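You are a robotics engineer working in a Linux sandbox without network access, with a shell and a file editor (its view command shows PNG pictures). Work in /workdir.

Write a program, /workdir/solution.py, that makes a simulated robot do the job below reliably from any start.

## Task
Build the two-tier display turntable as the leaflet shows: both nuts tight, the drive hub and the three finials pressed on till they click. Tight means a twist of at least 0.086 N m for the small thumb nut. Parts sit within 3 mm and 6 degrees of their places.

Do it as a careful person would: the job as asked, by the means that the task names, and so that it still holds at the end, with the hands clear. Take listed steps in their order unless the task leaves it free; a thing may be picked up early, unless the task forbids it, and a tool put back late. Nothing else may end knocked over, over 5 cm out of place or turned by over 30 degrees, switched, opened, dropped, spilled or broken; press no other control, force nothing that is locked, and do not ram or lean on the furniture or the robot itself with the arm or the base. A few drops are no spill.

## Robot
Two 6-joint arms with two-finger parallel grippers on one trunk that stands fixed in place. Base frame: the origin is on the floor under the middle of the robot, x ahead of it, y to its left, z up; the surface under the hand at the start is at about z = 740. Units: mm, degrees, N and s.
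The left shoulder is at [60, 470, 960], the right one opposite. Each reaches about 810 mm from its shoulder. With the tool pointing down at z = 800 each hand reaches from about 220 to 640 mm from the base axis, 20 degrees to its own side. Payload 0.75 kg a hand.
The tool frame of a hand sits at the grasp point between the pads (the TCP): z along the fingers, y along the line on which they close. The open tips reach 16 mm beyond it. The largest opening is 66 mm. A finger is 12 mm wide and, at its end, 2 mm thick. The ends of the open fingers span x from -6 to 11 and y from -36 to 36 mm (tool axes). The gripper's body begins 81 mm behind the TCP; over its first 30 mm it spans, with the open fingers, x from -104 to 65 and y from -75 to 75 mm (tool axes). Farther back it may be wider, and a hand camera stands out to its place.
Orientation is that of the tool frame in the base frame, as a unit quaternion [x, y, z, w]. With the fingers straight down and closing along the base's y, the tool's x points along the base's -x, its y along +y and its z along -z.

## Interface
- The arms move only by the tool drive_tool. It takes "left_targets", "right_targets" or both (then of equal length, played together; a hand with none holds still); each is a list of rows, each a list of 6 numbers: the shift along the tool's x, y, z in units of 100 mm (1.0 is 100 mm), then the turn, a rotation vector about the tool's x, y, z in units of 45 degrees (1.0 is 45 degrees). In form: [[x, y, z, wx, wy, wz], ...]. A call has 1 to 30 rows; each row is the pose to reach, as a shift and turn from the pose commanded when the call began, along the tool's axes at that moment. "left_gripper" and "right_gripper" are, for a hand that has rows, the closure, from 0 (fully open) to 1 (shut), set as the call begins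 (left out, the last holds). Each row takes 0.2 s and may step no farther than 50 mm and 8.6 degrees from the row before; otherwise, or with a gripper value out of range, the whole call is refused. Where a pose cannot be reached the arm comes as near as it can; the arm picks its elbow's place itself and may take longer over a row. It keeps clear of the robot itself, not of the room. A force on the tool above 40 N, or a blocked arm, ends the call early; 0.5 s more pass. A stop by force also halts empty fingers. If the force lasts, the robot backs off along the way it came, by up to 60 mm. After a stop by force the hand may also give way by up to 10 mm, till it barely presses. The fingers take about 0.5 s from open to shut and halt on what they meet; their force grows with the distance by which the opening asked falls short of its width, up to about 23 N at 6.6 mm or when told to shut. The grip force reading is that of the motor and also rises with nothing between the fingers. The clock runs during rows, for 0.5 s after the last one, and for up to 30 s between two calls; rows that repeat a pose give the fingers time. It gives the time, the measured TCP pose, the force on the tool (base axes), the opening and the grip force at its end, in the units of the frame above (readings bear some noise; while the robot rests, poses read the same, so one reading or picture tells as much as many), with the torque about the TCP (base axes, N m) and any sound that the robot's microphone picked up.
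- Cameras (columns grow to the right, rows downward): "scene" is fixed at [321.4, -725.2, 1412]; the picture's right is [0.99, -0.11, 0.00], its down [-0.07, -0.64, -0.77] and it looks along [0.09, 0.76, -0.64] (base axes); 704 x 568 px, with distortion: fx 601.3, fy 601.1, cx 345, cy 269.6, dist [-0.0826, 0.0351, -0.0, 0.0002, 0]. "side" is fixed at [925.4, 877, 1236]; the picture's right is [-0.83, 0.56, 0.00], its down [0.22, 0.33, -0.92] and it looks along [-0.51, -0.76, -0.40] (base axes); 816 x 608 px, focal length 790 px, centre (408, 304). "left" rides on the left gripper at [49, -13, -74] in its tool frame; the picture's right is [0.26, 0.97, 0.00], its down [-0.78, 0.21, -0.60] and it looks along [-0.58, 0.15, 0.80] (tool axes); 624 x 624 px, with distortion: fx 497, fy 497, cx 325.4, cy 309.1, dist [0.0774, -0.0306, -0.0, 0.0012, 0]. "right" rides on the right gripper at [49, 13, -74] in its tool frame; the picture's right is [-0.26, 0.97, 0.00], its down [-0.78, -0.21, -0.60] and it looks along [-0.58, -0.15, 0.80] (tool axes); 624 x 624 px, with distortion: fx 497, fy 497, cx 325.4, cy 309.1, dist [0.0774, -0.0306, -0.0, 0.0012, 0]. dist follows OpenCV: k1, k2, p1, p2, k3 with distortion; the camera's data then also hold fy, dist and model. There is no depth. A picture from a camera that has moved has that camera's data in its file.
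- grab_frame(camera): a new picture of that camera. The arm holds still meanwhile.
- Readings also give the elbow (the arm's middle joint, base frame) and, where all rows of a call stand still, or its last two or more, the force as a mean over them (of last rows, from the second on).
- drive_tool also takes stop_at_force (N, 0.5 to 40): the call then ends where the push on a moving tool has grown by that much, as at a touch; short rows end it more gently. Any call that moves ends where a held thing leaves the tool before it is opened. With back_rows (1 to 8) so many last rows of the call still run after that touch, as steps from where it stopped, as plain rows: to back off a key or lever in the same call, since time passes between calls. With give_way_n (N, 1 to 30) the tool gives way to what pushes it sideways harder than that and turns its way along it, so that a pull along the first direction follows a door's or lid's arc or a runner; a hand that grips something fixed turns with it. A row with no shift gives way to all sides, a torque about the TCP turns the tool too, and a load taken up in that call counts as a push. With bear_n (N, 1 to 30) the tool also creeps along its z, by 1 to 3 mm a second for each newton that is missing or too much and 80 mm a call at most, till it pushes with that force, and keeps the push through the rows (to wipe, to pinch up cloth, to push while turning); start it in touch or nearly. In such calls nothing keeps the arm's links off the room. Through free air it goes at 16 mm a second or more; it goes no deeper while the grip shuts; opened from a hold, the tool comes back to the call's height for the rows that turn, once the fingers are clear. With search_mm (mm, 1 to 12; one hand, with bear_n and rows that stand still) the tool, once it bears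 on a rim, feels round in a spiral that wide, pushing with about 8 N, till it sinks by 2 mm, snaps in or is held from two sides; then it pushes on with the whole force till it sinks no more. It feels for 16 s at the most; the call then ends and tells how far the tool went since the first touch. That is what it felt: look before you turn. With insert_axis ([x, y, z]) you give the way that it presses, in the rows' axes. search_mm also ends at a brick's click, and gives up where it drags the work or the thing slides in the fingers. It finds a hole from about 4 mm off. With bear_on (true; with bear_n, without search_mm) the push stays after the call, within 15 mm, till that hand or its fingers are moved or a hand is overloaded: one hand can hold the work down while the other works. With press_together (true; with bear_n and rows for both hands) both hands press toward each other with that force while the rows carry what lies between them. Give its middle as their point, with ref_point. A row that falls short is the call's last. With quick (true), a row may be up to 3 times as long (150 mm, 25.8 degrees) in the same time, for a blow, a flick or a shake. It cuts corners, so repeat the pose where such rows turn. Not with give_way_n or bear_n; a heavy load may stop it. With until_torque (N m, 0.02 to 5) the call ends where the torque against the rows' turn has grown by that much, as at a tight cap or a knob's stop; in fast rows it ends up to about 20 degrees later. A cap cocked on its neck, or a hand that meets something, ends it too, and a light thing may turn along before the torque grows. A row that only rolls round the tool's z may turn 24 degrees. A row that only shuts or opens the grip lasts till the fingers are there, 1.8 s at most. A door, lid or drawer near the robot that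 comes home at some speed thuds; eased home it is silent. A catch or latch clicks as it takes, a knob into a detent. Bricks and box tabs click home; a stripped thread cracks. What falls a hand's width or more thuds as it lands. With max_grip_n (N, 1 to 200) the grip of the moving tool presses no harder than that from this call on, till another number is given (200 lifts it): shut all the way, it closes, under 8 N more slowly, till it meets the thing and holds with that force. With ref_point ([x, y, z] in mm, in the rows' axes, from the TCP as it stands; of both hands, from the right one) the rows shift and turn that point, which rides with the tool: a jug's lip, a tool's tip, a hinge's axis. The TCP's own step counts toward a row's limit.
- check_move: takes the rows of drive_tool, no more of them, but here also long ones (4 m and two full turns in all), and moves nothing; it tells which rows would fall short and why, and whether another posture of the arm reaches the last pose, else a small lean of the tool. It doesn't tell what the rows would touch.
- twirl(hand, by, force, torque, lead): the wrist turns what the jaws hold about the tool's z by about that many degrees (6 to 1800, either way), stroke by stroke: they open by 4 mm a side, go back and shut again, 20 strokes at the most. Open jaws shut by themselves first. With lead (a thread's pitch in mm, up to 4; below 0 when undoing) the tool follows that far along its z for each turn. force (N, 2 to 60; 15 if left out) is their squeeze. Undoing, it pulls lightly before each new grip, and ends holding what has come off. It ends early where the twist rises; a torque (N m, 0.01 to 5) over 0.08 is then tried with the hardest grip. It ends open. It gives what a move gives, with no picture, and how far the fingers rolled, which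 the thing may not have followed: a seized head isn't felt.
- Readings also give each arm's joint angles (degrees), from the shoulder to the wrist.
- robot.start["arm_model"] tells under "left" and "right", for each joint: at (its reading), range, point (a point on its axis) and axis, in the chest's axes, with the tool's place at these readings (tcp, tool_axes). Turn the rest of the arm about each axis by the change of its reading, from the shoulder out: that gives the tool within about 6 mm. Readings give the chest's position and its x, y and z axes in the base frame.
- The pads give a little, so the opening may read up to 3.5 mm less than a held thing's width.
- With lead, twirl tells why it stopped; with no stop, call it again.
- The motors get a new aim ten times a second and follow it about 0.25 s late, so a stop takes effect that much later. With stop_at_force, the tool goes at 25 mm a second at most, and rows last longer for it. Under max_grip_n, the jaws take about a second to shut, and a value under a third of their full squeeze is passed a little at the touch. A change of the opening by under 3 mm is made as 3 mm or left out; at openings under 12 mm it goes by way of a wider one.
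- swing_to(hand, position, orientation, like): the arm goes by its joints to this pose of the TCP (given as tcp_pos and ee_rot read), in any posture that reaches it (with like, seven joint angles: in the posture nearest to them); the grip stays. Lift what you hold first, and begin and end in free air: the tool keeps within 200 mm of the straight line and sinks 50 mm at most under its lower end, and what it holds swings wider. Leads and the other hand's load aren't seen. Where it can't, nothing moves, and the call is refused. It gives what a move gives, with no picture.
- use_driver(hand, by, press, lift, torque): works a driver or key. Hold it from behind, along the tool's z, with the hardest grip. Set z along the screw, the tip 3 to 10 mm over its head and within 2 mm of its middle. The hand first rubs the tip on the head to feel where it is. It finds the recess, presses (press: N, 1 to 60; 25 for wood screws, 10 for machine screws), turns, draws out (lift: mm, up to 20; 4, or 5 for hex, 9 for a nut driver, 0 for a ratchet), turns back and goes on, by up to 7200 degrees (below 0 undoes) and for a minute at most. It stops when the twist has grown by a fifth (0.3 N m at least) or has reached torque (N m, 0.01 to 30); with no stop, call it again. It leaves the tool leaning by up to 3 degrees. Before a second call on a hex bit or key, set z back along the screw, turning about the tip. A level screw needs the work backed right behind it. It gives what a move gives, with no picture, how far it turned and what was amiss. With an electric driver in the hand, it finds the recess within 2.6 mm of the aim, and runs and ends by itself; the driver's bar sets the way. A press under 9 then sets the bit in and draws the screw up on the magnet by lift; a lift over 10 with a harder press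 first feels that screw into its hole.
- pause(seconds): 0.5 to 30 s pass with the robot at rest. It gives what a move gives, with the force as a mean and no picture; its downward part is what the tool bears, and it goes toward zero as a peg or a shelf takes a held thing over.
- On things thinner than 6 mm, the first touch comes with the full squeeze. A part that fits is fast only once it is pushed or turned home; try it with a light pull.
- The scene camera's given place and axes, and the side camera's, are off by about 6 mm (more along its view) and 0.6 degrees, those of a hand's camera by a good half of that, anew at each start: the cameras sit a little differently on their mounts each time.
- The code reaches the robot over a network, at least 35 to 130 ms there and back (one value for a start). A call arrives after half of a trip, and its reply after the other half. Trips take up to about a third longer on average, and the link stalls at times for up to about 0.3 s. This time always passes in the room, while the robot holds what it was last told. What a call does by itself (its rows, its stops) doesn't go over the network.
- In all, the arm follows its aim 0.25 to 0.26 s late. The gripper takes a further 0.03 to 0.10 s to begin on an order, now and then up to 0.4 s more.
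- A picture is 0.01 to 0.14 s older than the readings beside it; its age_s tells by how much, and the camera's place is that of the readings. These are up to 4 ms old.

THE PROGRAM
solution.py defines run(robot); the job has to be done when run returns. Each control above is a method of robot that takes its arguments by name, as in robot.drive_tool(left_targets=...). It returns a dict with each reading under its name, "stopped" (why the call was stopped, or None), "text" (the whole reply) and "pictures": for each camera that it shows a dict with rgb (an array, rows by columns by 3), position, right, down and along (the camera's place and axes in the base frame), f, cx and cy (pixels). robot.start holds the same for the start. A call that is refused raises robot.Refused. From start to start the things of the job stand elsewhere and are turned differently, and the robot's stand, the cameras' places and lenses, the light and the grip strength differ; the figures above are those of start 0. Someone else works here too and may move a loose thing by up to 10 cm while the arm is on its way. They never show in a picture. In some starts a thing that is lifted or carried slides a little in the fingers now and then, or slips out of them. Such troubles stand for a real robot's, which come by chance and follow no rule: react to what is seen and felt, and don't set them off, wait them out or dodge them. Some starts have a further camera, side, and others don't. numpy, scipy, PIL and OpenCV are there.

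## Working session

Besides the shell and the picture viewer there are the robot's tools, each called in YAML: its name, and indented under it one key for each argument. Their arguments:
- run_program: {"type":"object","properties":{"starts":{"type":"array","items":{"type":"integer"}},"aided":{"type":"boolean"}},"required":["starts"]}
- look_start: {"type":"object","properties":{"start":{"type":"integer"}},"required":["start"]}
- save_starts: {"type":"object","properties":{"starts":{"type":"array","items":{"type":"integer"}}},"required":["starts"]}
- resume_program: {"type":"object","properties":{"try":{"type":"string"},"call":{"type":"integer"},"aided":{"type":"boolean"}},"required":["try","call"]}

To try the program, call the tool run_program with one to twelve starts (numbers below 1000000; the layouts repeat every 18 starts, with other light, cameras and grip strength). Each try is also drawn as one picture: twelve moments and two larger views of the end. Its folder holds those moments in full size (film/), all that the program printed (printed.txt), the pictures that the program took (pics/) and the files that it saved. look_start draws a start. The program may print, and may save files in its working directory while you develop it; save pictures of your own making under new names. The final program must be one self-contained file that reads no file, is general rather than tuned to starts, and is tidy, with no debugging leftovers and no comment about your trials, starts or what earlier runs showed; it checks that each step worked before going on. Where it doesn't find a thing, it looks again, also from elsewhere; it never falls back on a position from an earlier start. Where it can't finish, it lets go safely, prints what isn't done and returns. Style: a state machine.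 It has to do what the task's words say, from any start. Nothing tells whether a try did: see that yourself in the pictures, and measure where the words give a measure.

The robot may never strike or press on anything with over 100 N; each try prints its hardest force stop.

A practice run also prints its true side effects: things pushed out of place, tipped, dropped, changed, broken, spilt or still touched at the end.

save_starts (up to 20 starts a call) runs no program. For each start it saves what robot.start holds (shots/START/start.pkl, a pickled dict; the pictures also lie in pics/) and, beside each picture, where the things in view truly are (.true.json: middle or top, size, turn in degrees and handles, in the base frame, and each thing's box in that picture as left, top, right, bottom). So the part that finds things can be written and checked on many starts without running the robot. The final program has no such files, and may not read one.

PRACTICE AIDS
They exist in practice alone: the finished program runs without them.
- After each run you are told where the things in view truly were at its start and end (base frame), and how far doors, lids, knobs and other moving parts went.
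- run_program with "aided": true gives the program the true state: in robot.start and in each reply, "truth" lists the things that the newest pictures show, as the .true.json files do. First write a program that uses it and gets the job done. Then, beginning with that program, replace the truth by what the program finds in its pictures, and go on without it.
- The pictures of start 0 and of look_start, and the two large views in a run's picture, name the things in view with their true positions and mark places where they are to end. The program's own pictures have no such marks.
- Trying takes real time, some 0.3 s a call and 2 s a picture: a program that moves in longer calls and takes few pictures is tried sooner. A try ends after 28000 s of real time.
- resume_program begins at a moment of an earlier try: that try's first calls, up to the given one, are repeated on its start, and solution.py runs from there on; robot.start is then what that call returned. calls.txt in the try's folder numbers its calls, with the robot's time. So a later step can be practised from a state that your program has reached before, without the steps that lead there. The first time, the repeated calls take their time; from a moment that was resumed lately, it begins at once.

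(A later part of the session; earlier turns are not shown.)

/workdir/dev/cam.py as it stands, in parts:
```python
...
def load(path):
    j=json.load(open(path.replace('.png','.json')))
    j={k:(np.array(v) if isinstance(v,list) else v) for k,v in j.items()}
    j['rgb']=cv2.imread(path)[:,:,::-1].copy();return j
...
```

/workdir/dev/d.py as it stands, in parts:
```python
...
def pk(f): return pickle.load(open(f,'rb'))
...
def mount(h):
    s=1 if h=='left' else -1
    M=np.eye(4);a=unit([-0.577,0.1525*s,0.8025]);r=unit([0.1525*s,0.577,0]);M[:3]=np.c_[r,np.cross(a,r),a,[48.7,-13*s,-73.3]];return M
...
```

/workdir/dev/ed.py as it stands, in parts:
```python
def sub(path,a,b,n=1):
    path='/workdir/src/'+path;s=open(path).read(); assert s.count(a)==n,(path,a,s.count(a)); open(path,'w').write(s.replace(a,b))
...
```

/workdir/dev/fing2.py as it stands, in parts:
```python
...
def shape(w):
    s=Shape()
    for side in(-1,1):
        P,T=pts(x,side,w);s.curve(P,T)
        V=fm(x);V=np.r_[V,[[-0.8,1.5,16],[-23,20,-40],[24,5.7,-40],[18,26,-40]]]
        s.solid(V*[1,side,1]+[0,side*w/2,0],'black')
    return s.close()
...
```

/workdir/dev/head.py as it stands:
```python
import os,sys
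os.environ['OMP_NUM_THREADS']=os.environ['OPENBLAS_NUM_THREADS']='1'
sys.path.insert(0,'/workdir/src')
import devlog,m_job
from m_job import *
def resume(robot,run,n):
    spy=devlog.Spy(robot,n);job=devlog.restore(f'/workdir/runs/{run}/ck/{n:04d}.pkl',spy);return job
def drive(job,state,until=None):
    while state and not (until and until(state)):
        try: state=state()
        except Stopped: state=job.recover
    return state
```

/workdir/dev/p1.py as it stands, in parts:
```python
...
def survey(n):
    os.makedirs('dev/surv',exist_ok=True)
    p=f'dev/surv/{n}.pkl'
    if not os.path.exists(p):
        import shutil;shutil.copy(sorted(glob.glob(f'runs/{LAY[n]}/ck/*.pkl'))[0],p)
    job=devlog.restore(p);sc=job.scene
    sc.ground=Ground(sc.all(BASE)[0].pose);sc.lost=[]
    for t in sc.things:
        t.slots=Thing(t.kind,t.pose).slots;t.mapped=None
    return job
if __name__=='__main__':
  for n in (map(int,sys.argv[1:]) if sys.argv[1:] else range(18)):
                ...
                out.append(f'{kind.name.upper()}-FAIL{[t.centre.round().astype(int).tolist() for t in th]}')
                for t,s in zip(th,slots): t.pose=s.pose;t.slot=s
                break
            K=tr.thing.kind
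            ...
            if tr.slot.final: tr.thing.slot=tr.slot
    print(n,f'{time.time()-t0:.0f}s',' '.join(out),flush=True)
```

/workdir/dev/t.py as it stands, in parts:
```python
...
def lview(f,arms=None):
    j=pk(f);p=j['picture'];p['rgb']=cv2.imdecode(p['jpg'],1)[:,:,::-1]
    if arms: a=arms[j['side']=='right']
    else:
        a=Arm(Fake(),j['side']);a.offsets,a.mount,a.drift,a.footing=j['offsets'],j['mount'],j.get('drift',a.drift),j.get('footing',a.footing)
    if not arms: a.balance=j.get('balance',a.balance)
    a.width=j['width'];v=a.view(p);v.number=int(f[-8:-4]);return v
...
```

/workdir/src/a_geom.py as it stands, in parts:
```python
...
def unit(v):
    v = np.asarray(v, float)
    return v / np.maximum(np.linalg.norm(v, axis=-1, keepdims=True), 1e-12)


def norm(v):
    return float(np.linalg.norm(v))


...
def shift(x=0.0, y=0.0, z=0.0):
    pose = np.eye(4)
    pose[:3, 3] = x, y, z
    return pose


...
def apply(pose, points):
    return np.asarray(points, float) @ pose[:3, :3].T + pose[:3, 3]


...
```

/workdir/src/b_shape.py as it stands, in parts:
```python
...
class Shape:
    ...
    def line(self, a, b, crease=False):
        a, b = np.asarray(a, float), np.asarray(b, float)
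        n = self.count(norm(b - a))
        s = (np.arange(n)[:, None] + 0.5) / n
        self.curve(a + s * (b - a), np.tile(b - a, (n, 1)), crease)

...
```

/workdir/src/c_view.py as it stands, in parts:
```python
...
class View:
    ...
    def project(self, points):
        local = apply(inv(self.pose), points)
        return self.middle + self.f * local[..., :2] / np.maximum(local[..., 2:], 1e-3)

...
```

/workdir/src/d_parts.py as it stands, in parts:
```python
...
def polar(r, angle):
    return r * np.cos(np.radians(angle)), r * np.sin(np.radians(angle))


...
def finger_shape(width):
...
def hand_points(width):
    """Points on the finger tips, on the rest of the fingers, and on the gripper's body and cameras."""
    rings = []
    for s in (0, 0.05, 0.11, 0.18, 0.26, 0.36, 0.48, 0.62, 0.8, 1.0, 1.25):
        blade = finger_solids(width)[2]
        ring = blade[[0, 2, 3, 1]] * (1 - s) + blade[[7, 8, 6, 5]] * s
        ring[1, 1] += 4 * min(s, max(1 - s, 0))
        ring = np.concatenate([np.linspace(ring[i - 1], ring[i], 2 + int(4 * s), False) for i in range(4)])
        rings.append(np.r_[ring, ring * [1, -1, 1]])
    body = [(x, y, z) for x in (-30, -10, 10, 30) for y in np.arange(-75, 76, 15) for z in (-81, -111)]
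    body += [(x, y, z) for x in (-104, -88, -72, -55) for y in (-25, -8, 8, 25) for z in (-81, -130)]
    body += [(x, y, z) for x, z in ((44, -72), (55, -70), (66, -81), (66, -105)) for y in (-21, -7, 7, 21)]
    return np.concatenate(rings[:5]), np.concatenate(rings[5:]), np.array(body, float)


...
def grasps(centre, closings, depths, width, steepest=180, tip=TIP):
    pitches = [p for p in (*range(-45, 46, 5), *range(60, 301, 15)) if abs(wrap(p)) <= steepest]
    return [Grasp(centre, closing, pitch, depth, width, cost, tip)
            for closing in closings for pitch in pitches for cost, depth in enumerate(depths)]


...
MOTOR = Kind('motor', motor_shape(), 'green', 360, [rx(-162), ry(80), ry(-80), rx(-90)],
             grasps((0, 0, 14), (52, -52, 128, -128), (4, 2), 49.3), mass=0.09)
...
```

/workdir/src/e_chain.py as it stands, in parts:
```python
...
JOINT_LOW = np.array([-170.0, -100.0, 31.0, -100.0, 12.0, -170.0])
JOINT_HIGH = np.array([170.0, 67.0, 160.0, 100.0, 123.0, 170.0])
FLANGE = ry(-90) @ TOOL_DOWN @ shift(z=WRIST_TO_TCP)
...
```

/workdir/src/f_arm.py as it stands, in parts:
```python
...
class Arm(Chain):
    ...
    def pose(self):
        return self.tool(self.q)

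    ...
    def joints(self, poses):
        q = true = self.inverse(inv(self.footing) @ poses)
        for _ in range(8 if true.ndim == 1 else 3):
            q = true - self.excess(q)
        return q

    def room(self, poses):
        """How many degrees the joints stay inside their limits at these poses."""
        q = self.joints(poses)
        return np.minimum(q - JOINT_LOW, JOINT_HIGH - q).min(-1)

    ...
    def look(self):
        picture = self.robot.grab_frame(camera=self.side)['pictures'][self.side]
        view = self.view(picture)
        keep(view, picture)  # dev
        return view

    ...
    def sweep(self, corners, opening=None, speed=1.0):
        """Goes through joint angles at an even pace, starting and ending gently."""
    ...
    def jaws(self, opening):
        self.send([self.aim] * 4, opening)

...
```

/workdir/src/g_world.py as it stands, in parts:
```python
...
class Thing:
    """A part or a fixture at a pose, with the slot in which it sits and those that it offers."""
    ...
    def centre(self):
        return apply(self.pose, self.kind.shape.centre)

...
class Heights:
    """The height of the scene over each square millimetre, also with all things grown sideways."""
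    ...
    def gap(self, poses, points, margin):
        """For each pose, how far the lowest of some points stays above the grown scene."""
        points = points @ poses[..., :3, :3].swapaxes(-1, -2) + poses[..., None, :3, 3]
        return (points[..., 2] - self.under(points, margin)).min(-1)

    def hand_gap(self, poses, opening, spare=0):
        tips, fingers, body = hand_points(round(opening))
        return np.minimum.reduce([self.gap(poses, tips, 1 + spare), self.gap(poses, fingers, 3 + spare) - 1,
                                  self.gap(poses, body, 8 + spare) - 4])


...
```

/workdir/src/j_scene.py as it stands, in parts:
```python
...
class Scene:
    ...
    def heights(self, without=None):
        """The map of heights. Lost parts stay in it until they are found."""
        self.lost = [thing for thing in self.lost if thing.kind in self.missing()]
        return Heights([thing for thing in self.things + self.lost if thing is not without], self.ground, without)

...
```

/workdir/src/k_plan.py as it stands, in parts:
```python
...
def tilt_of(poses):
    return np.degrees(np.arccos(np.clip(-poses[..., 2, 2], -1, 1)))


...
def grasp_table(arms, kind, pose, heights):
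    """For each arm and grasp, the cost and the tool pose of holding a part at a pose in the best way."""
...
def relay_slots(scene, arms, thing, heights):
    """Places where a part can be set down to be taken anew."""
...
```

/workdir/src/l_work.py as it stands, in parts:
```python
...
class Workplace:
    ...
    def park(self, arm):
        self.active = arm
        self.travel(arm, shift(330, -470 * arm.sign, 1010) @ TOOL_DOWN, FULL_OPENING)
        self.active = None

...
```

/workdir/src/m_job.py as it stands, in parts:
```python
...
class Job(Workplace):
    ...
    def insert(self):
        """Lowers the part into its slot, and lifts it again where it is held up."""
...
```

View /workdir/pics/lay.png

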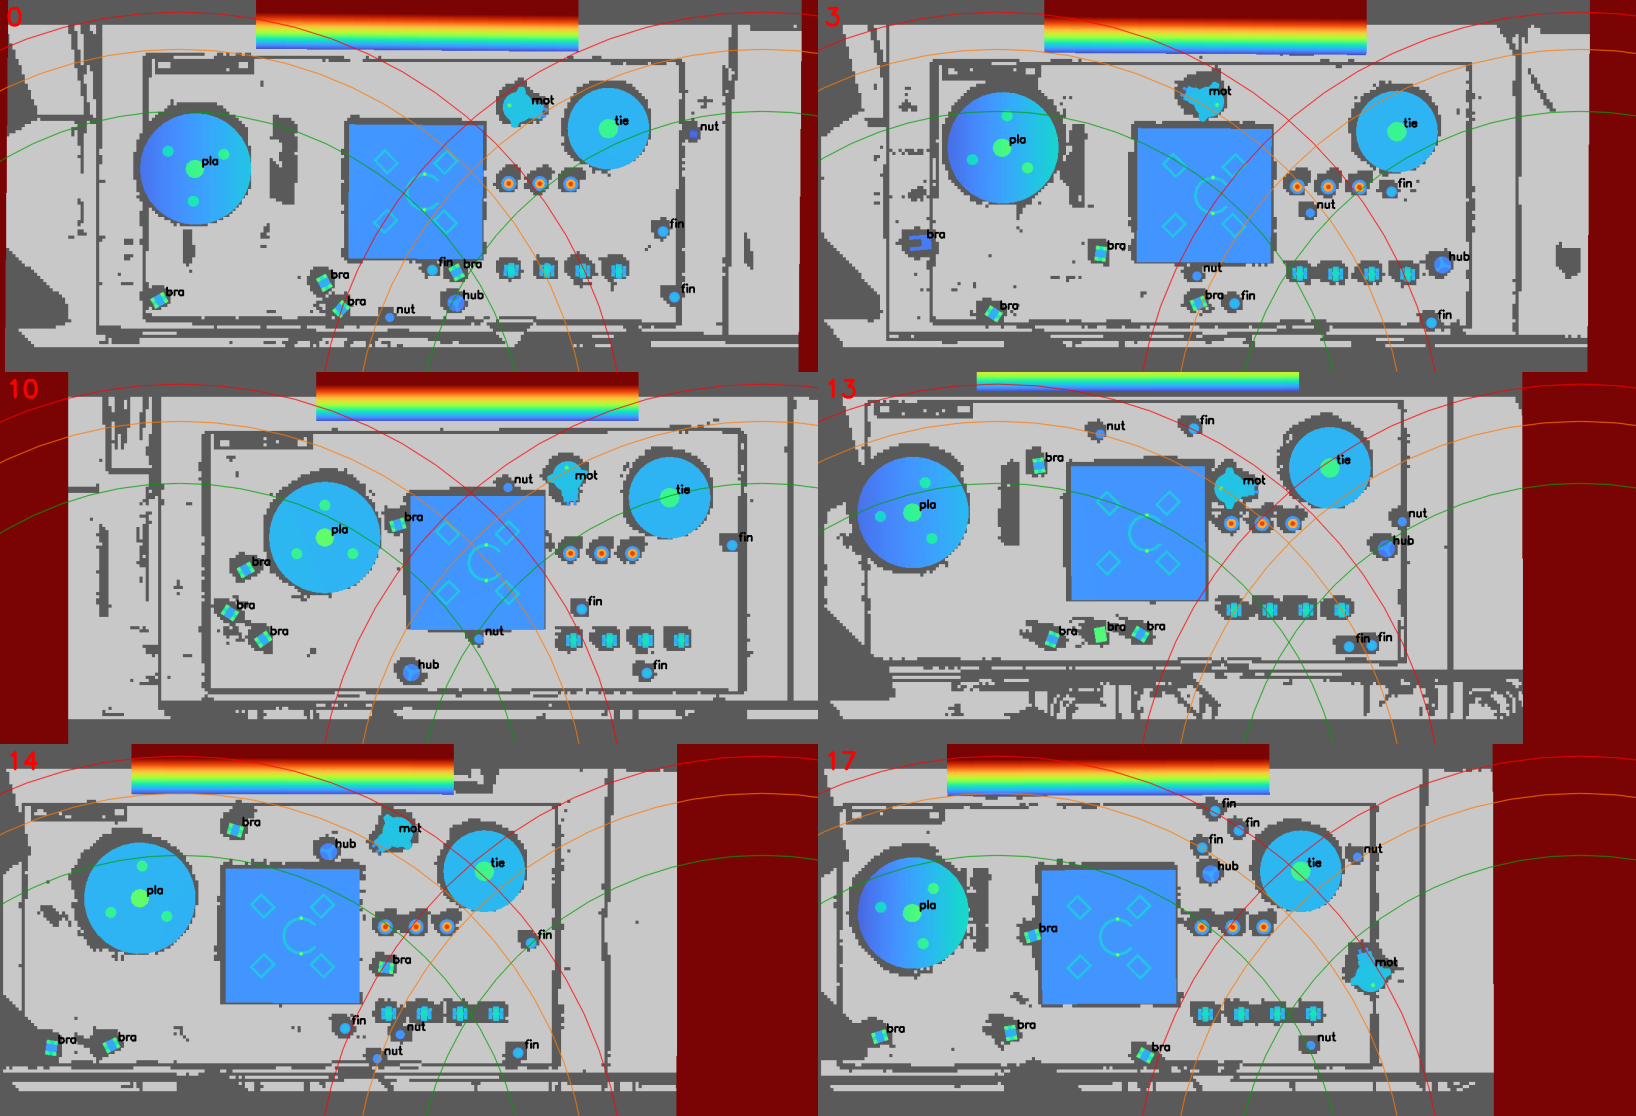

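```bash
cd /workdir && python - <<'EOF'
import re
s=open('dev/p1.py').read()
s=s.replace("""                for t,s in zip(th,slots): t.pose=s.pose;t.slot=s
""","""                for t in th: why(job,t,slots,n)
                for t,s in zip(th,slots): t.pose=s.pose;t.slot=s
""")
s=s.replace("if __name__","""def why(job,t,slots,n):
    sc=job.scene;H=sc.heights(t);free=Heights([],sc.ground,t)
    def d(pose,H):
        c,T=grasp_table(job.arms,t.kind,pose,H)
        return ' '.join('-' if not np.isfinite(c[a].min()) else f"{c[a].min():.0f}({tilt_of(T[a])[np.isfinite(c[a])].min():.0f}-{tilt_of(T[a])[np.isfinite(c[a])].max():.0f})" for a in (0,1))
    print('  ',n,t.kind.name,t.centre.round(),'axis',t.pose[:3,2].round(2),'bottom',round(t.bottom-sc.floor),'pick',d(t.pose,H),'| free',d(t.pose,free),'| place',[d(s.pose,H) for s in slots],'relays',len(relay_slots(sc,job.arms,t,H)))
if __name__""")
s=s.replace("print(n,f'{time","if os.environ.get('V'): print(n,f'{time")
open('dev/p1.py','w').write(s)
EOF
export OMP_NUM_THREADS=1; (python dev/p1.py 0 1 2 3 4 5 6 7 8 > /tmp/a.txt &  python dev/p1.py 9 10 11 12 13 14 15 16 17 > /tmp/b.txt; wait); cat /tmp/a.txt /tmp/b.txt
```

```text
   0 tier [ 592. -222.  778.] axis [-0.  0.  1.] bottom 11 pick - 0(0-45) | free - 0(0-45) | place ['0(1-49) -'] relays 0
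   0 finial [364.  62. 766.] axis [-0. -0.  1.] bottom 0 pick - - | free 0(0-45) 1(5-45) | place ['- 1(15-45)'] relays 8
   1 tier [ 589. -229.  777.] axis [-0.  0.  1.] bottom 12 pick - 0(0-45) | free - 0(0-45) | place ['0(0-50) -'] relays 0
   2 tier [ 549. -164.  773.] axis [-0.  0.  1.] bottom 12 pick - 0(0-45) | free - 0(0-45) | place ['0(0-45) -'] relays 0
   2 finial [560.  74. 761.] axis [-0. -0.  1.] bottom 0 pick - - | free 2(15-45) - | place ['- 0(0-45)'] relays 8
   3 roller [ 357. -134.  761.] axis [ 0.01  1.   -0.  ] bottom 1 pick 4(33-50) 0(0-51) | free 4(33-50) 0(0-51) | place ['- -'] relays 4
   3 platter [561. 462. 765.] axis [0.  0.1 1. ] bottom 0 pick 0(1-50) - | free 0(1-50) - | place ['- 0(0-45)'] relays 0
   3 tier [ 587. -174.  769.] axis [-0.  0.  1.] bottom 12 pick - 1(5-45) | free - 1(5-45) | place ['0(1-50) -'] relays 0
   3 finial [ 279. -230.  757.] axis [ 0. -0.  1.] bottom 0 pick - - | free - 0(0-45) | place ['- 2(20-45)'] relays 8
   4 finial [ 363. -122.  761.] axis [-0.  0.  1.] bottom 0 pick - - | free 4(25-45) 0(0-45) | place ['- 2(20-45)'] relays 8
   5 hub [547. -27. 756.] axis [-0.  0.  1.] bottom -1 pick - - | free 8(35-40) 4(20-40) | place ['2(20-45) -'] relays 48
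   5 tier [ 593. -125.  771.] axis [-0.  0.  1.] bottom 12 pick - 2(15-45) | free - 1(15-45) | place ['0(1-51) -'] relays 0
   5 finial [568.  61. 759.] axis [0. 0. 1.] bottom 0 pick - - | free 3(20-45) - | place ['- 3(30-45)'] relays 8
   7 tier [ 600. -119.  773.] axis [-0.  0.  1.] bottom 14 pick - 1(15-45) | free - 1(15-45) | place ['0(1-51) -'] relays 0
   7 finial [575.  69. 759.] axis [0. 0. 1.] bottom 0 pick - - | free 2(15-45) - | place ['- 3(25-45)', '- 1(15-45)'] relays 8
   7 finial [307.  96. 760.] axis [-0.  0.  1.] bottom 1 pick - - | free 0(0-45) 1(10-45) | place ['- 3(25-45)', '- 1(15-45)'] relays 8
   8 finial [667. 126. 757.] axis [-0.  0.  1.] bottom 0 pick 9(35-40) - | free 7(35-45) - | place ['- -'] relays 8
   9 motor [574. -31. 771.] axis [ 0. -0.  1.] bottom 0 pick - - | free - 5(25-35) | place ['0(0-45) -'] relays 144
   9 tier [ 597. -166.  775.] axis [-0.  0.  1.] bottom 12 pick - 1(5-45) | free - 1(5-45) | place ['0(1-50) -'] relays 0
   10 nut [613. -60. 757.] axis [0. 0. 1.] bottom -1 pick - - | free - 5(30-40) | place ['3(20-45) 2(15-45)'] relays 8
   10 pillar [ 507. -211.  791.] axis [ 0. -0.  1.] bottom 0 pick - 0(0-45) | free - 0(0-45) | place ['0(0-45) -', '0(0-45) -', '0(0-45) -'] relays 1
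   10 pillar [ 507. -261.  791.] axis [ 0. -0.  1.] bottom 0 pick - 0(0-45) | free - 0(0-45) | place ['0(0-45) -', '0(0-45) -', '0(0-45) -'] relays 1
   10 pillar [ 507. -161.  791.] axis [ 0. -0.  1.] bottom 0 pick - 0(0-45) | free - 0(0-45) | place ['0(0-45) -', '0(0-45) -', '0(0-45) -'] relays 1
   10 tier [ 597. -321.  774.] axis [0. 0. 1.] bottom 12 pick - 0(0-45) | free - 0(0-45) | place ['0(0-45) -'] relays 0
   11 tier [ 593. -121.  767.] axis [-0.  0.  1.] bottom 11 pick - 2(15-45) | free - 2(15-45) | place ['0(1-50) -'] relays 0
   12 tier [ 590. -128.  771.] axis [ 0. -0.  1.] bottom 11 pick - 2(15-45) | free - 2(15-45) | place ['0(1-49) -'] relays 0
   13 motor [612.  84. 767.] axis [0. 0. 1.] bottom 0 pick - - | free 3(20-45) - | place ['0(0-45) -'] relays 144
   13 bracket [376. 304. 766.] axis [-0.01 -0.   -1.  ] bottom -1 pick 0(0-45) - | free 0(0-45) - | place ['0(0-45) -'] relays 72
   13 platter [573. 607. 765.] axis [-0.    0.06  1.  ] bottom -2 pick 0(2-49) - | free 0(2-49) - | place ['- 0(0-45)'] relays 0
   13 tier [645. -66. 771.] axis [-0.  0.  1.] bottom 12 pick - 5(35-45) | free - 5(35-45) | place ['0(2-49) -'] relays 0
   13 finial [708. 153. 758.] axis [-0. -0.  1.] bottom -1 pick 11(45-45) - | free 10(40-45) - | place ['- -'] relays 8
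   14 motor [651. 127. 766.] axis [ 0. -0.  1.] bottom 0 pick - - | free 6(30-35) - | place ['0(0-45) -'] relays 144
   14 finial [301. -76. 758.] axis [-0.  0.  1.] bottom 0 pick 1(0-45) 0(0-45) | free 1(0-45) 0(0-45) | place ['- -'] relays 8
   15 finial [674. 109. 758.] axis [-0.  0.  1.] bottom -1 pick - - | free 11(40-45) - | place ['- 3(25-45)'] relays 8
   16 hub [565.  11. 754.] axis [0. 0. 1.] bottom -1 pick - - | free 5(25-40) 8(35-40) | place ['- 0(1-51)'] relays 48
   16 tier [ 600. -125.  768.] axis [0. 0. 1.] bottom 11 pick - 1(15-45) | free - 1(15-45) | place ['0(0-50) -'] relays 0
   16 finial [617.  99. 755.] axis [0. 0. 1.] bottom -1 pick - - | free 4(20-45) - | place ['- 3(30-45)', '- 7(20-45)'] relays 8
   16 finial [608.  -8. 756.] axis [0. 0. 1.] bottom 0 pick - - | free 12(45-45) 10(40-45) | place ['- 3(30-45)', '- 7(20-45)'] relays 8
   17 finial [660.  81. 758.] axis [-0. -0.  1.] bottom -1 pick - - | free - - | place ['- -', '9(30-45) 6(40-45)', '- 2(20-45)'] relays 8
   17 finial [691. 119. 759.] axis [-0.  0.  1.] bottom 0 pick - - | free - - | place ['- -', '9(30-45) 6(40-45)', '- 2(20-45)'] relays 8
   17 finial [632. 140. 758.] axis [-0. -0.  1.] bottom 0 pick - - | free 4(25-45) - | place ['- -', '9(30-45) 6(40-45)', '- 2(20-45)'] relays 8
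```

```bash
cd /workdir && python - <<'EOF'
s=open('dev/p1.py').read()
s=s.replace("t.mapped=None\n","t.mapped=None\n        for s in t.slots: s.parent=t\n")
open('dev/p1.py','w').write(s)
EOF
export OMP_NUM_THREADS=1; (python dev/p1.py 0 1 2 3 4 5 6 7 8 > /tmp/a.txt &  python dev/p1.py 9 10 11 12 13 14 15 16 17 > /tmp/b.txt; wait); cat /tmp/a.txt /tmp/b.txt; ls runs/031_start6/ck runs/031_start9/ck | head -20
```

```text
   2 finial [560.  74. 761.] axis [-0. -0.  1.] bottom 0 pick - - | free 2(15-45) - | place ['1(0-45) 9(45-45)'] relays 8
   3 tier [ 587. -174.  769.] axis [-0.  0.  1.] bottom 12 pick - 1(5-45) | free - 1(5-45) | place ['0(0-45) -'] relays 0
   5 hub [547. -27. 756.] axis [-0.  0.  1.] bottom -1 pick - - | free 8(35-40) 4(20-40) | place ['0(0-45) -'] relays 48
   5 tier [ 593. -125.  771.] axis [-0.  0.  1.] bottom 12 pick - 1(15-45) | free - 1(15-45) | place ['0(0-45) -'] relays 0
   5 finial [568.  61. 759.] axis [0. 0. 1.] bottom 0 pick - - | free 3(20-45) - | place ['1(0-45) -'] relays 8
   7 tier [ 600. -119.  773.] axis [-0.  0.  1.] bottom 14 pick - 1(15-45) | free - 1(15-45) | place ['0(0-45) -'] relays 0
   7 finial [575.  69. 759.] axis [0. 0. 1.] bottom 0 pick - - | free 2(15-45) - | place ['1(0-45) -'] relays 8
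   9 motor [574. -31. 771.] axis [ 0. -0.  1.] bottom 0 pick - - | free - 5(25-35) | place ['0(0-45) -'] relays 144
   9 tier [ 597. -166.  775.] axis [-0.  0.  1.] bottom 12 pick - 1(5-45) | free - 1(5-45) | place ['0(0-45) -'] relays 0
   10 nut [613. -60. 757.] axis [0. 0. 1.] bottom -1 pick - - | free - 5(30-40) | place ['3(20-45) 2(15-45)'] relays 8
   11 tier [ 593. -121.  767.] axis [-0.  0.  1.] bottom 11 pick - 2(15-45) | free - 2(15-45) | place ['0(0-45) -'] relays 0
   12 tier [ 590. -128.  771.] axis [ 0. -0.  1.] bottom 11 pick - 2(15-45) | free - 2(15-45) | place ['0(0-45) -'] relays 0
   13 motor [612.  84. 767.] axis [0. 0. 1.] bottom 0 pick - - | free 3(20-45) - | place ['0(0-45) -'] relays 144
   13 bracket [376. 304. 766.] axis [-0.01 -0.   -1.  ] bottom -1 pick 0(0-45) - | free 0(0-45) - | place ['0(0-45) -'] relays 72
   13 tier [645. -66. 771.] axis [-0.  0.  1.] bottom 12 pick - 5(35-45) | free - 5(35-45) | place ['0(0-45) -'] relays 0
   13 finial [708. 153. 758.] axis [-0. -0.  1.] bottom -1 pick - - | free 10(40-45) - | place ['0(0-45) -'] relays 8
   14 motor [651. 127. 766.] axis [ 0. -0.  1.] bottom 0 pick - - | free 6(30-35) - | place ['0(0-45) -'] relays 144
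   15 finial [674. 109. 758.] axis [-0.  0.  1.] bottom -1 pick - - | free 11(40-45) - | place ['1(0-45) -'] relays 8
   16 hub [565.  11. 754.] axis [0. 0. 1.] bottom -1 pick - - | free 5(25-40) 8(35-40) | place ['0(0-45) -'] relays 48
   16 tier [ 600. -125.  768.] axis [0. 0. 1.] bottom 11 pick - 1(15-45) | free - 1(15-45) | place ['0(0-45) -'] relays 0
   16 finial [617.  99. 755.] axis [0. 0. 1.] bottom -1 pick - - | free 4(20-45) - | place ['0(0-45) -'] relays 8
   17 finial [660.  81. 758.] axis [-0. -0.  1.] bottom -1 pick - - | free - - | place ['0(0-45) -', '0(0-45) -'] relays 8
   17 finial [691. 119. 759.] axis [-0.  0.  1.] bottom 0 pick - - | free - - | place ['0(0-45) -', '0(0-45) -'] relays 8
runs/031_start6/ck:
0064.pkl
0066.pkl
0068.pkl
0070.pkl
0072.pkl
0074.pkl
0076.pkl
0078.pkl
0080.pkl
0082.pkl
0084.pkl
0086.pkl
0088.pkl

runs/031_start9/ck:
0062.pkl
0077.pkl
0079.pkl
0081.pkl
```

```bash
cd /workdir && ls runs/032_start12/ck; tail -2 runs/032_start12/calls.txt; cat > solution.py <<'EOF'
import sys;sys.path.insert(0,'/workdir/dev')
from head import *
import pickle,glob
def run(robot):
    n=int(sorted(glob.glob('/workdir/runs/032_start12/ck/*.pkl'))[0][-8:-4])
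    job=resume(robot,'032_start12',n);L,R=job.arms
    job.park(job.active)
    base=shift(430,120,960)@TOOL_DOWN
    target=np.array([430,120,1040.])
    best=None
    poses=np.array([rz(a)@ry(b)@TOOL_DOWN@rz(c) for a in range(0,360,10) for b in range(-70,71,4) for c in (-15,0,15)])
    poses[:,:3,3]=target-poses[:,:3,:3]@apply(R.mount,300*UP)
    ax=poses[:,:3,:3]@R.mount[:3,2]
    cost=np.where(R.room(poses)>5,np.linalg.norm(ax-[0,1,0],axis=1),9)
    P=poses[cost.argmin()];print(cost.min(),P)
    R.sweep([R.joints(shift(z=60)@P),R.joints(P)],66)
    out=[]
    q=L.joints(base)
    for w in (66,24):
      for roll in (0,45,90,135,180,-45,-90):
        T=base@rz(roll)
        if L.room(T)<0: continue
        L.sweep([L.joints(T)],w);L.jaws(w)
        v=R.look();out.append((v.number,L.pose,L.width,roll))
    pickle.dump(out,open('hand.pkl','wb'))
EOF
python - <<'EOF'
import pickle
s=pickle.load(open('/workdir/shots/1/start.pkl','rb'))
print([j['range'] for j in s['arm_model']['left']['joints']] if 'joints' in s['arm_model']['left'] else s['arm_model']['left'])
EOF
```

```text
0062.pkl
61 114.5 s drive_tool
62 114.6 s grab_frame
{'at': [52.01, 18.12, 0.0, 80.0, 0.01, 82.7, 51.93], 'range': [[-175.0, 175.0], [-104.0, 70.0], [0.0, 0.0], [2.0, 178.0], [-175.0, 175.0], [-105.0, 126.0], [-175.0, 175.0]], 'point': [[60.0, 470.0, -48.0], [60.0, 470.0, 0.0], [60.0, 470.0, 0.0], [152.2, 351.9, 266.6], [274.1, 195.8, 238.4], [335.0, 117.8, 224.2], [334.1, 119.0, 119.5]], 'axis': [[0.0, 0.0, -1.0], [0.7882, 0.6155, 0.0], [0.0, 0.0, 0.0], [0.7882, 0.6155, 0.0], [-0.6093, 0.7803, 0.1413], [0.7882, 0.6155, -0.0002], [0.009, -0.0111, 0.9999]], 'slides': [False, False, False, False, False, False, False], 'tcp': [333.3, 120.0, 24.5], 'tool_axes': [[-1.0, 0.0007, 0.0082], [0.0008, 0.9999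, 0.0111], [-0.0082, 0.0111, -0.9999]]}
```

resume_program:
  try: "032_start12"
  call: 62

```text
start 12: the program ran to its end; ended at 196 s after 46 calls; force stops 0; side effects: none; picture: runs/033_start12/film.png
truly, at the start (base frame, mm): green gear motor middle [530.0, -253.0, 764.0], turned 9.0 degrees; roller bracket middle [361.0, 131.0, 766.0], turned -31.0 degrees; orange roller middle [365.0, 35.0, 762.0], turned 170.0 degrees; roller bracket middle [385.0, 360.0, 766.0], turned 101.0 degrees; orange roller middle [365.0, -23.0, 762.0], turned 170.0 degrees; roller bracket middle [324.0, 421.0, 766.0], turned 123.0 degrees; orange roller middle [365.0, -81.0, 762.0], turned 170.0 degrees; roller bracket middle [516.0, 329.0, 766.0], turned -91.0 degrees; orange roller middle [365.0, -139.0, 762.0], turned 170.0 degrees; black platter middle [527.0, 544.0, 766.0], turned -19.0 degrees; pillar middle [505.0, 40.0, 788.0], turned -90.0 degrees; pillar middle [505.0, -10.0, 788.0], turned -90.0 degrees; pillar middle [505.0, -60.0, 788.0], turned -90.0 degrees; white upper tier middle [595.0, -120.0, 771.0], turned -90.0 degrees; small thumb nut middle [579.0, 41.0, 755.0], turned -40.0 degrees; small thumb nut middle [659.0, 168.0, 755.0], turned -170.0 degrees
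truly, at the end (base frame, mm): green gear motor middle [530.0, -253.0, 764.0], turned 9.0 degrees; roller bracket middle [361.0, 131.0, 766.0], turned -31.0 degrees; orange roller middle [365.0, 35.0, 762.0], turned 170.0 degrees; roller bracket middle [385.0, 360.0, 766.0], turned 101.0 degrees; orange roller middle [365.0, -23.0, 762.0], turned 170.0 degrees; roller bracket middle [324.0, 421.0, 766.0], turned 123.0 degrees; orange roller middle [365.0, -81.0, 762.0], turned 170.0 degrees; roller bracket middle [516.0, 329.0, 766.0], turned -91.0 degrees; orange roller middle [365.0, -139.0, 762.0], turned 170.0 degrees; black platter middle [527.0, 544.0, 766.0], turned -19.0 degrees; pillar middle [505.0, 40.0, 788.0], turned -90.0 degrees; pillar middle [505.0, -10.0, 788.0], turned -90.0 degrees; pillar middle [505.0, -60.0, 788.0], turned -90.0 degrees; white upper tier middle [595.0, -120.0, 771.0], turned -90.0 degrees; small thumb nut middle [579.0, 41.0, 755.0], turned -40.0 degrees; small thumb nut middle [659.0, 168.0, 755.0], turned -170.0 degrees
0.008335700748798703 [[   0.26   -0.97    0.    431.13]
 [  -0.57   -0.15    0.81  -78.44]
 [  -0.78   -0.21   -0.59 1035.38]
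 [   0.      0.      0.      1.  ]]
```

```bash
cd /workdir && cat > dev/hb.py <<'EOF'
from t import *
out=pk('runs/033_start12/hand.pkl');ims=[]
for n,T,w,roll in out:
    v=lview(f'runs/033_start12/views/{n:04d}.pkl')
    fs=finger_shape(round(w))
    # rectify onto the plane through the tool axis that faces the camera
    d=unit((T[:3,3]-v.pose[:3,3])*[1,1,0]);side=np.cross(d,UP);side=unit(side-T[:3,2]*(side@T[:3,2]))
    a,b=np.meshgrid(np.arange(-130,130,1/3),np.arange(-190,30,1/3))
    P=T[:3,3]+a[...,None]*side+b[...,None]*T[:3,2]
    uv=v.project(P).astype(np.float32)
    im=cv2.remap((255*(np.clip(v.rgb,0,255)/255)**0.5).astype(np.uint8)[:,:,::-1].copy(),uv[...,0],uv[...,1],cv2.INTER_CUBIC)
    for g in range(-120,130,20): cv2.line(im,((g+130)*3,0),((g+130)*3,700),(0,255,255) if g else (0,0,255),1);cv2.putText(im,str(g),((g+130)*3+2,650),0,0.4,(0,0,255))
    for g in range(-180,30,20): cv2.line(im,(0,(g+190)*3),(800,(g+190)*3),(0,255,255) if g else (0,0,255),1);cv2.putText(im,str(g),(2,(g+190)*3-2),0,0.4,(0,0,255))
    cv2.putText(im,f'{n} w{w} side{(side@T[:3,:3]).round(1)}',(50,20),0,0.6,(255,0,0),2)
    cv2.imwrite(f'pics/hb{len(ims)}.png',im);ims.append(im)
cv2.imwrite('pics/hb.png',np.vstack([np.hstack([ims[0],ims[2]]),np.hstack([ims[7+2],ims[7+6]])]))
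print(len(ims))
EOF
export OMP_NUM_THREADS=1; python dev/hb.py
```

```text
14
```

View /workdir/pics/hb.png

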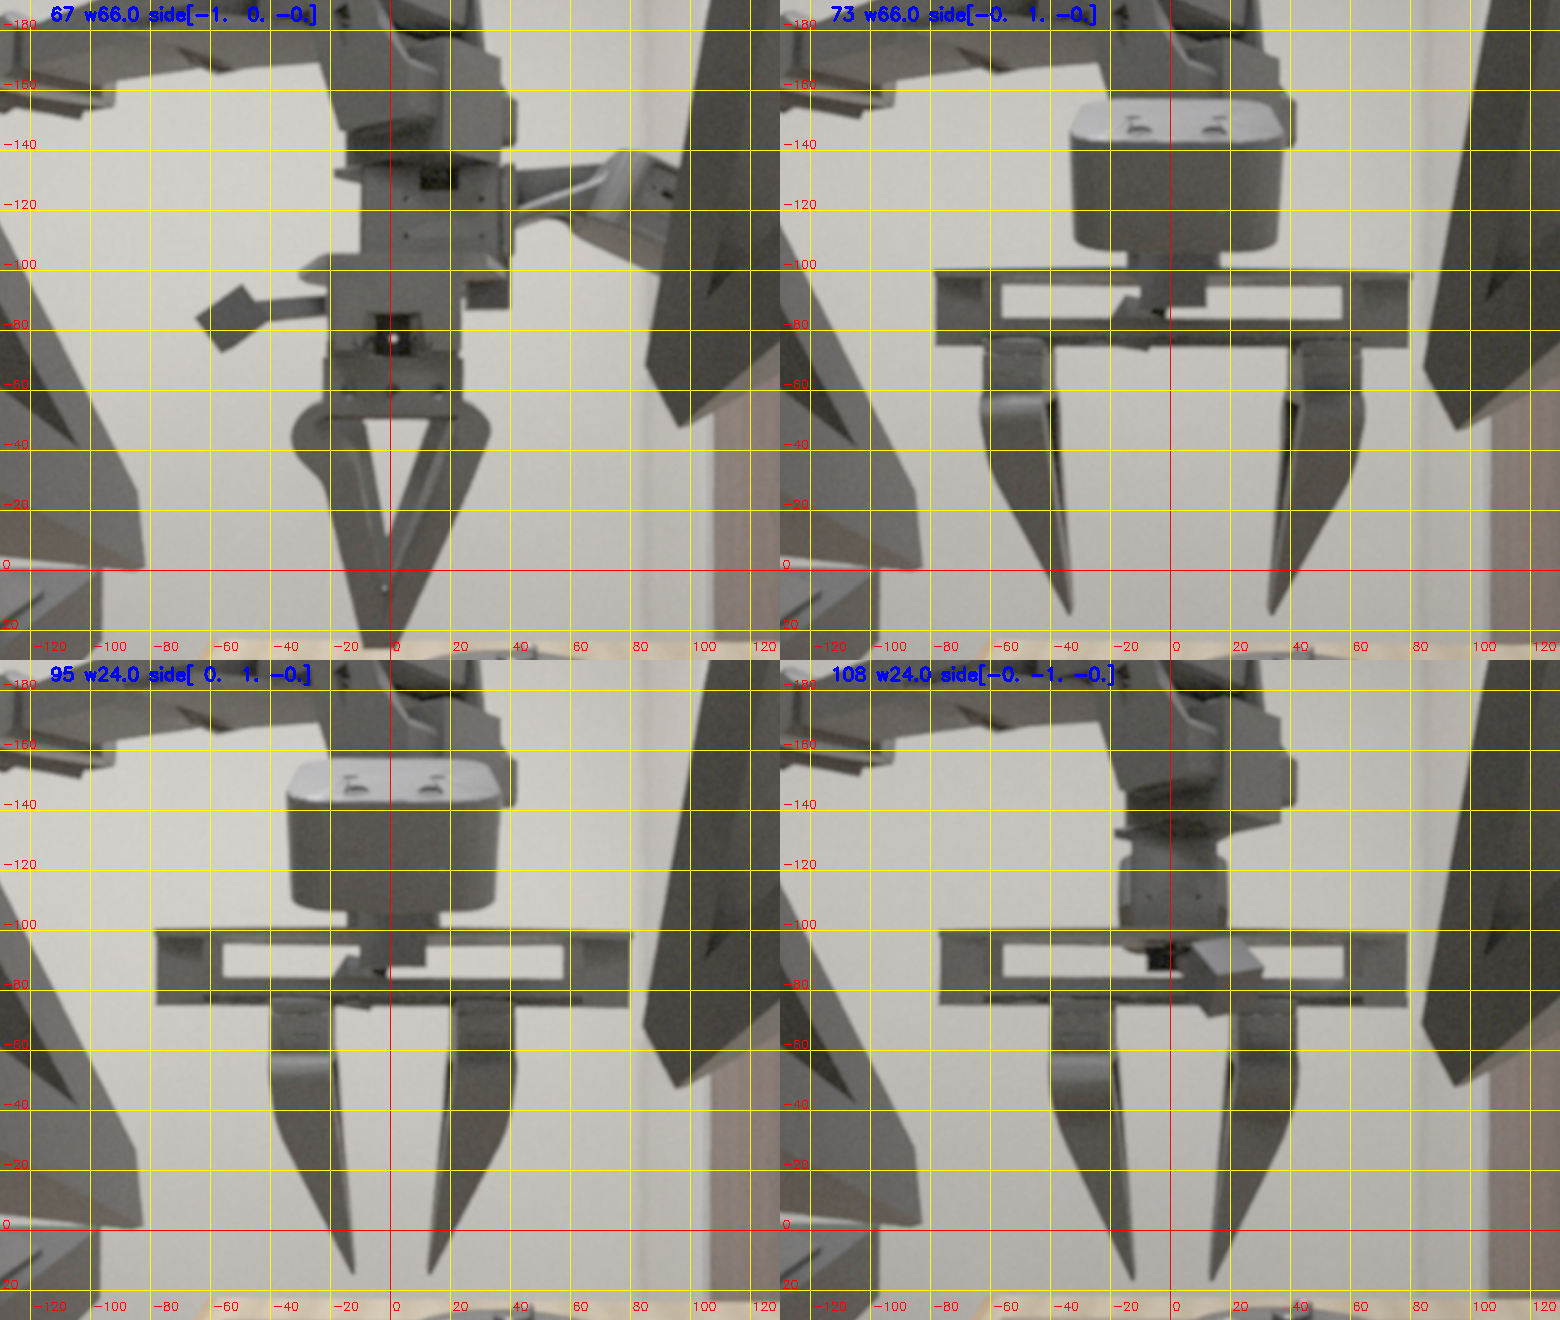

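```bash
cd /workdir && cp -r src bak/src_033 && cat dev/ed.py && python - <<'EOF'
import sys;sys.path.insert(0,'dev')
from ed import *
sub('src/d_parts.py','''    body = [(x, y, z) for x in (-30, -10, 10, 30) for y in np.arange(-75, 76, 15) for z in (-81, -111)]
    body += [(x, y, z) for x in (-104, -88, -72, -55) for y in (-25, -8, 8, 25) for z in (-81, -130)]
    body += [(x, y, z) for x, z in ((44, -72), (55, -70), (66, -81), (66, -105)) for y in (-21, -7, 7, 21)]
''','''    rail = [(x, y, z) for x, z in ((-18, -98), (-18, -77), (-6, -77), (6, -77), (18, -77), (18, -98))
            for y in np.linspace(-75, 75, 13)]
    outline = [(-110, -118), (-102, -97), (-89, -103), (-76, -109), (-62, -115), (-50, -117), (-38, -87), (-28, -87),
               (31, -85), (44, -82), (56, -73), (65, -84)]
    cameras = [(x, y, z) for x, z in outline for y in np.linspace(-24, 24, 5)]
    wrist = [(*polar(36, angle), z) for angle in range(0, 360, 30) for z in range(-215, -120, 18)]
    body = rail + cameras + wrist
''')
sub('src/e_chain.py','JOINT_HIGH = np.array([170.0, 67.0,','JOINT_HIGH = np.array([170.0, 69.8,')
sub('src/g_world.py','self.gap(poses, body, 8 + spare) - 4','self.gap(poses, body, 6 + spare) - 3')
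sub('src/d_parts.py','*range(-45, 46, 5), *range(60, 301, 15)','*range(-50, 51, 5), *range(60, 301, 15)')
EOF
cat > dev/pall.sh <<'EOF'
export OMP_NUM_THREADS=1; cd /workdir; (python dev/p1.py 0 1 2 3 4 5 6 7 8 > /tmp/a.txt 2>&1 &  python dev/p1.py 9 10 11 12 13 14 15 16 17 > /tmp/b.txt 2>&1; wait); cat /tmp/a.txt /tmp/b.txt
EOF
chmod +x dev/pall.sh; cp runs/031_start6/ck/0066.pkl dev/surv/6.pkl; cp runs/031_start9/ck/0077.pkl dev/surv/9.pkl; dev/pall.sh | grep -v tier; grep -h "found motor\|found nut" runs/031_start{6,9}/log.txt | head -3;grep -h "found motor\|found nut" runs/031_start9/log.txt | head -4
```

```text
def sub(path,a,b,n=1):
    path='/workdir/src/'+path;s=open(path).read(); assert s.count(a)==n,(path,a,s.count(a)); open(path,'w').write(s.replace(a,b))
def between(path,a,b,new):
    path='/workdir/src/'+path;s=open(path).read(); i=s.index(a); j=s.index(b,i) if b else len(s); open(path,'w').write(s[:i]+new+s[j:])
   2 finial [560.  74. 761.] axis [-0. -0.  1.] bottom 0 pick - - | free 2(15-45) - | place ['1(0-45) 9(45-45)'] relays 8
   5 hub [547. -27. 756.] axis [-0.  0.  1.] bottom -1 pick - - | free 8(35-40) 4(20-40) | place ['0(0-45) -'] relays 48
   5 finial [568.  61. 759.] axis [0. 0. 1.] bottom 0 pick - - | free 3(20-45) - | place ['1(0-45) -'] relays 8
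   7 finial [575.  69. 759.] axis [0. 0. 1.] bottom 0 pick - - | free 2(15-45) - | place ['1(0-45) -'] relays 8
   10 nut [613. -60. 757.] axis [0. 0. 1.] bottom -1 pick - - | free - 5(30-40) | place ['3(20-45) 2(15-45)'] relays 8
   13 motor [612.  84. 767.] axis [0. 0. 1.] bottom 0 pick - - | free 3(20-45) - | place ['0(0-45) -'] relays 144
   13 bracket [376. 304. 766.] axis [-0.01 -0.   -1.  ] bottom -1 pick 0(0-45) - | free 0(0-45) - | place ['0(0-45) -'] relays 72
   13 finial [708. 153. 758.] axis [-0. -0.  1.] bottom -1 pick - - | free 10(40-45) - | place ['0(0-45) -'] relays 8
   14 motor [651. 127. 766.] axis [ 0. -0.  1.] bottom 0 pick - - | free 6(30-35) - | place ['0(0-45) -'] relays 144
   15 finial [674. 109. 758.] axis [-0.  0.  1.] bottom -1 pick - - | free 11(40-45) - | place ['1(0-45) -'] relays 8
   16 hub [565.  11. 754.] axis [0. 0. 1.] bottom -1 pick - - | free 5(25-40) 8(35-40) | place ['0(0-45) -'] relays 48
   16 finial [617.  99. 755.] axis [0. 0. 1.] bottom -1 pick - - | free 4(20-45) - | place ['0(0-45) -'] relays 8
   17 finial [660.  81. 758.] axis [-0. -0.  1.] bottom -1 pick - - | free - - | place ['0(0-45) -', '0(0-45) -'] relays 8
   17 finial [691. 119. 759.] axis [-0.  0.  1.] bottom 0 pick - - | free - - | place ['0(0-45) -', '0(0-45) -'] relays 8
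[64 126s 213r] found motor [590. -42. 768.] [-0.  0. -0.]
[64 126s 253r] found nut [ 466. -123.  756.] [-0.  0.  2.]
[64 126s 286r] found nut [285. -54. 756.] [-0.  0. -1.]
[62 120s 218r] found motor [574. -31. 771.] [ -0.   0. -76.]
[62 120s 253r] found nut [ 484. -217.  759.] [-0.  0.  4.]
[77 179s 333r] found nut [ 323. -221.  759.] [0. 0. 6.]
[79 186s 344r] found motor [574. -30. 771.] [  0.  -0. -76.]Traceback (most recent call last):
  File "<stdin>", line 3, in <module>
  File "/workdir/dev/ed.py", line 2, in sub
    path='/workdir/src/'+path;s=open(path).read(); assert s.count(a)==n,(path,a,s.count(a)); open(path,'w').write(s.replace(a,b))
                                ~~~~^^^^^^
FileNotFoundError: [Errno 2] No such file or directory: '/workdir/src/src/d_parts.py'
```

```bash
cd /workdir && python - <<'EOF'
import sys;sys.path.insert(0,'dev')
from ed import *
sub('d_parts.py','''    body = [(x, y, z) for x in (-30, -10, 10, 30) for y in np.arange(-75, 76, 15) for z in (-81, -111)]
    body += [(x, y, z) for x in (-104, -88, -72, -55) for y in (-25, -8, 8, 25) for z in (-81, -130)]
    body += [(x, y, z) for x, z in ((44, -72), (55, -70), (66, -81), (66, -105)) for y in (-21, -7, 7, 21)]
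''','''    rail = [(x, y, z) for x, z in ((-18, -98), (-18, -77), (-6, -77), (6, -77), (18, -77), (18, -98))
            for y in np.linspace(-75, 75, 13)]
    outline = [(-110, -118), (-102, -97), (-89, -103), (-76, -109), (-62, -115), (-50, -117), (-38, -87), (-28, -87),
               (31, -85), (44, -82), (56, -73), (65, -84)]
    cameras = [(x, y, z) for x, z in outline for y in np.linspace(-24, 24, 5)]
    wrist = [(*polar(36, angle), z) for angle in range(0, 360, 30) for z in range(-215, -120, 18)]
    body = rail + cameras + wrist
''')
sub('e_chain.py','JOINT_HIGH = np.array([170.0, 67.0,','JOINT_HIGH = np.array([170.0, 69.8,')
sub('g_world.py','self.gap(poses, body, 8 + spare) - 4','self.gap(poses, body, 6 + spare) - 3')
sub('d_parts.py','*range(-45, 46, 5), *range(60, 301, 15)','*range(-50, 51, 5), *range(60, 301, 15)')
s=open('dev/p1.py').read()
s=s.replace("    for t in sc.things:\n","    if n==6 and not sc.all(MOTOR): sc.things.append(Thing(MOTOR,shift(590,-36,sc.floor)))\n    if n==9 and not sc.all(MOTOR): sc.things.append(Thing(MOTOR,shift(574,-31,sc.floor)@rz(-76)@shift(*-MOTOR.shape.centre[:2])))\n    for t in sc.things:\n",1)
open('dev/p1.py','w').write(s)
EOF
dev/pall.sh | grep -v tier
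```

```text
   0 nut [ 583. -359.  755.] axis [0.11 0.99 0.  ] bottom -9 pick - 0(0-33) | free - 0(0-42) | place ['1(5-50) 6(35-50)'] relays 8
   2 finial [560.  74. 761.] axis [-0. -0.  1.] bottom 0 pick - - | free 2(15-50) 12(45-50) | place ['1(0-50) 8(45-50)'] relays 8
   5 hub [547. -27. 756.] axis [-0.  0.  1.] bottom -1 pick - - | free 7(30-45) 4(20-45) | place ['0(0-50) -'] relays 48
   13 motor [612.  84. 767.] axis [0. 0. 1.] bottom 0 pick - - | free 3(20-50) - | place ['0(0-50) -'] relays 144
   13 bracket [376. 304. 766.] axis [-0.01 -0.   -1.  ] bottom -1 pick 0(0-45) - | free 0(0-45) - | place ['0(0-45) -'] relays 72
   13 finial [708. 153. 758.] axis [-0. -0.  1.] bottom -1 pick - - | free 8(40-50) - | place ['0(0-50) -'] relays 8
   15 finial [674. 109. 758.] axis [-0.  0.  1.] bottom -1 pick - - | free 8(40-50) - | place ['1(0-50) -'] relays 8
   16 hub [565.  11. 754.] axis [0. 0. 1.] bottom -1 pick - - | free 5(25-45) 7(30-45) | place ['0(0-50) -'] relays 48
   16 finial [617.  99. 755.] axis [0. 0. 1.] bottom -1 pick - - | free 4(20-50) - | place ['0(0-50) -'] relays 8
```

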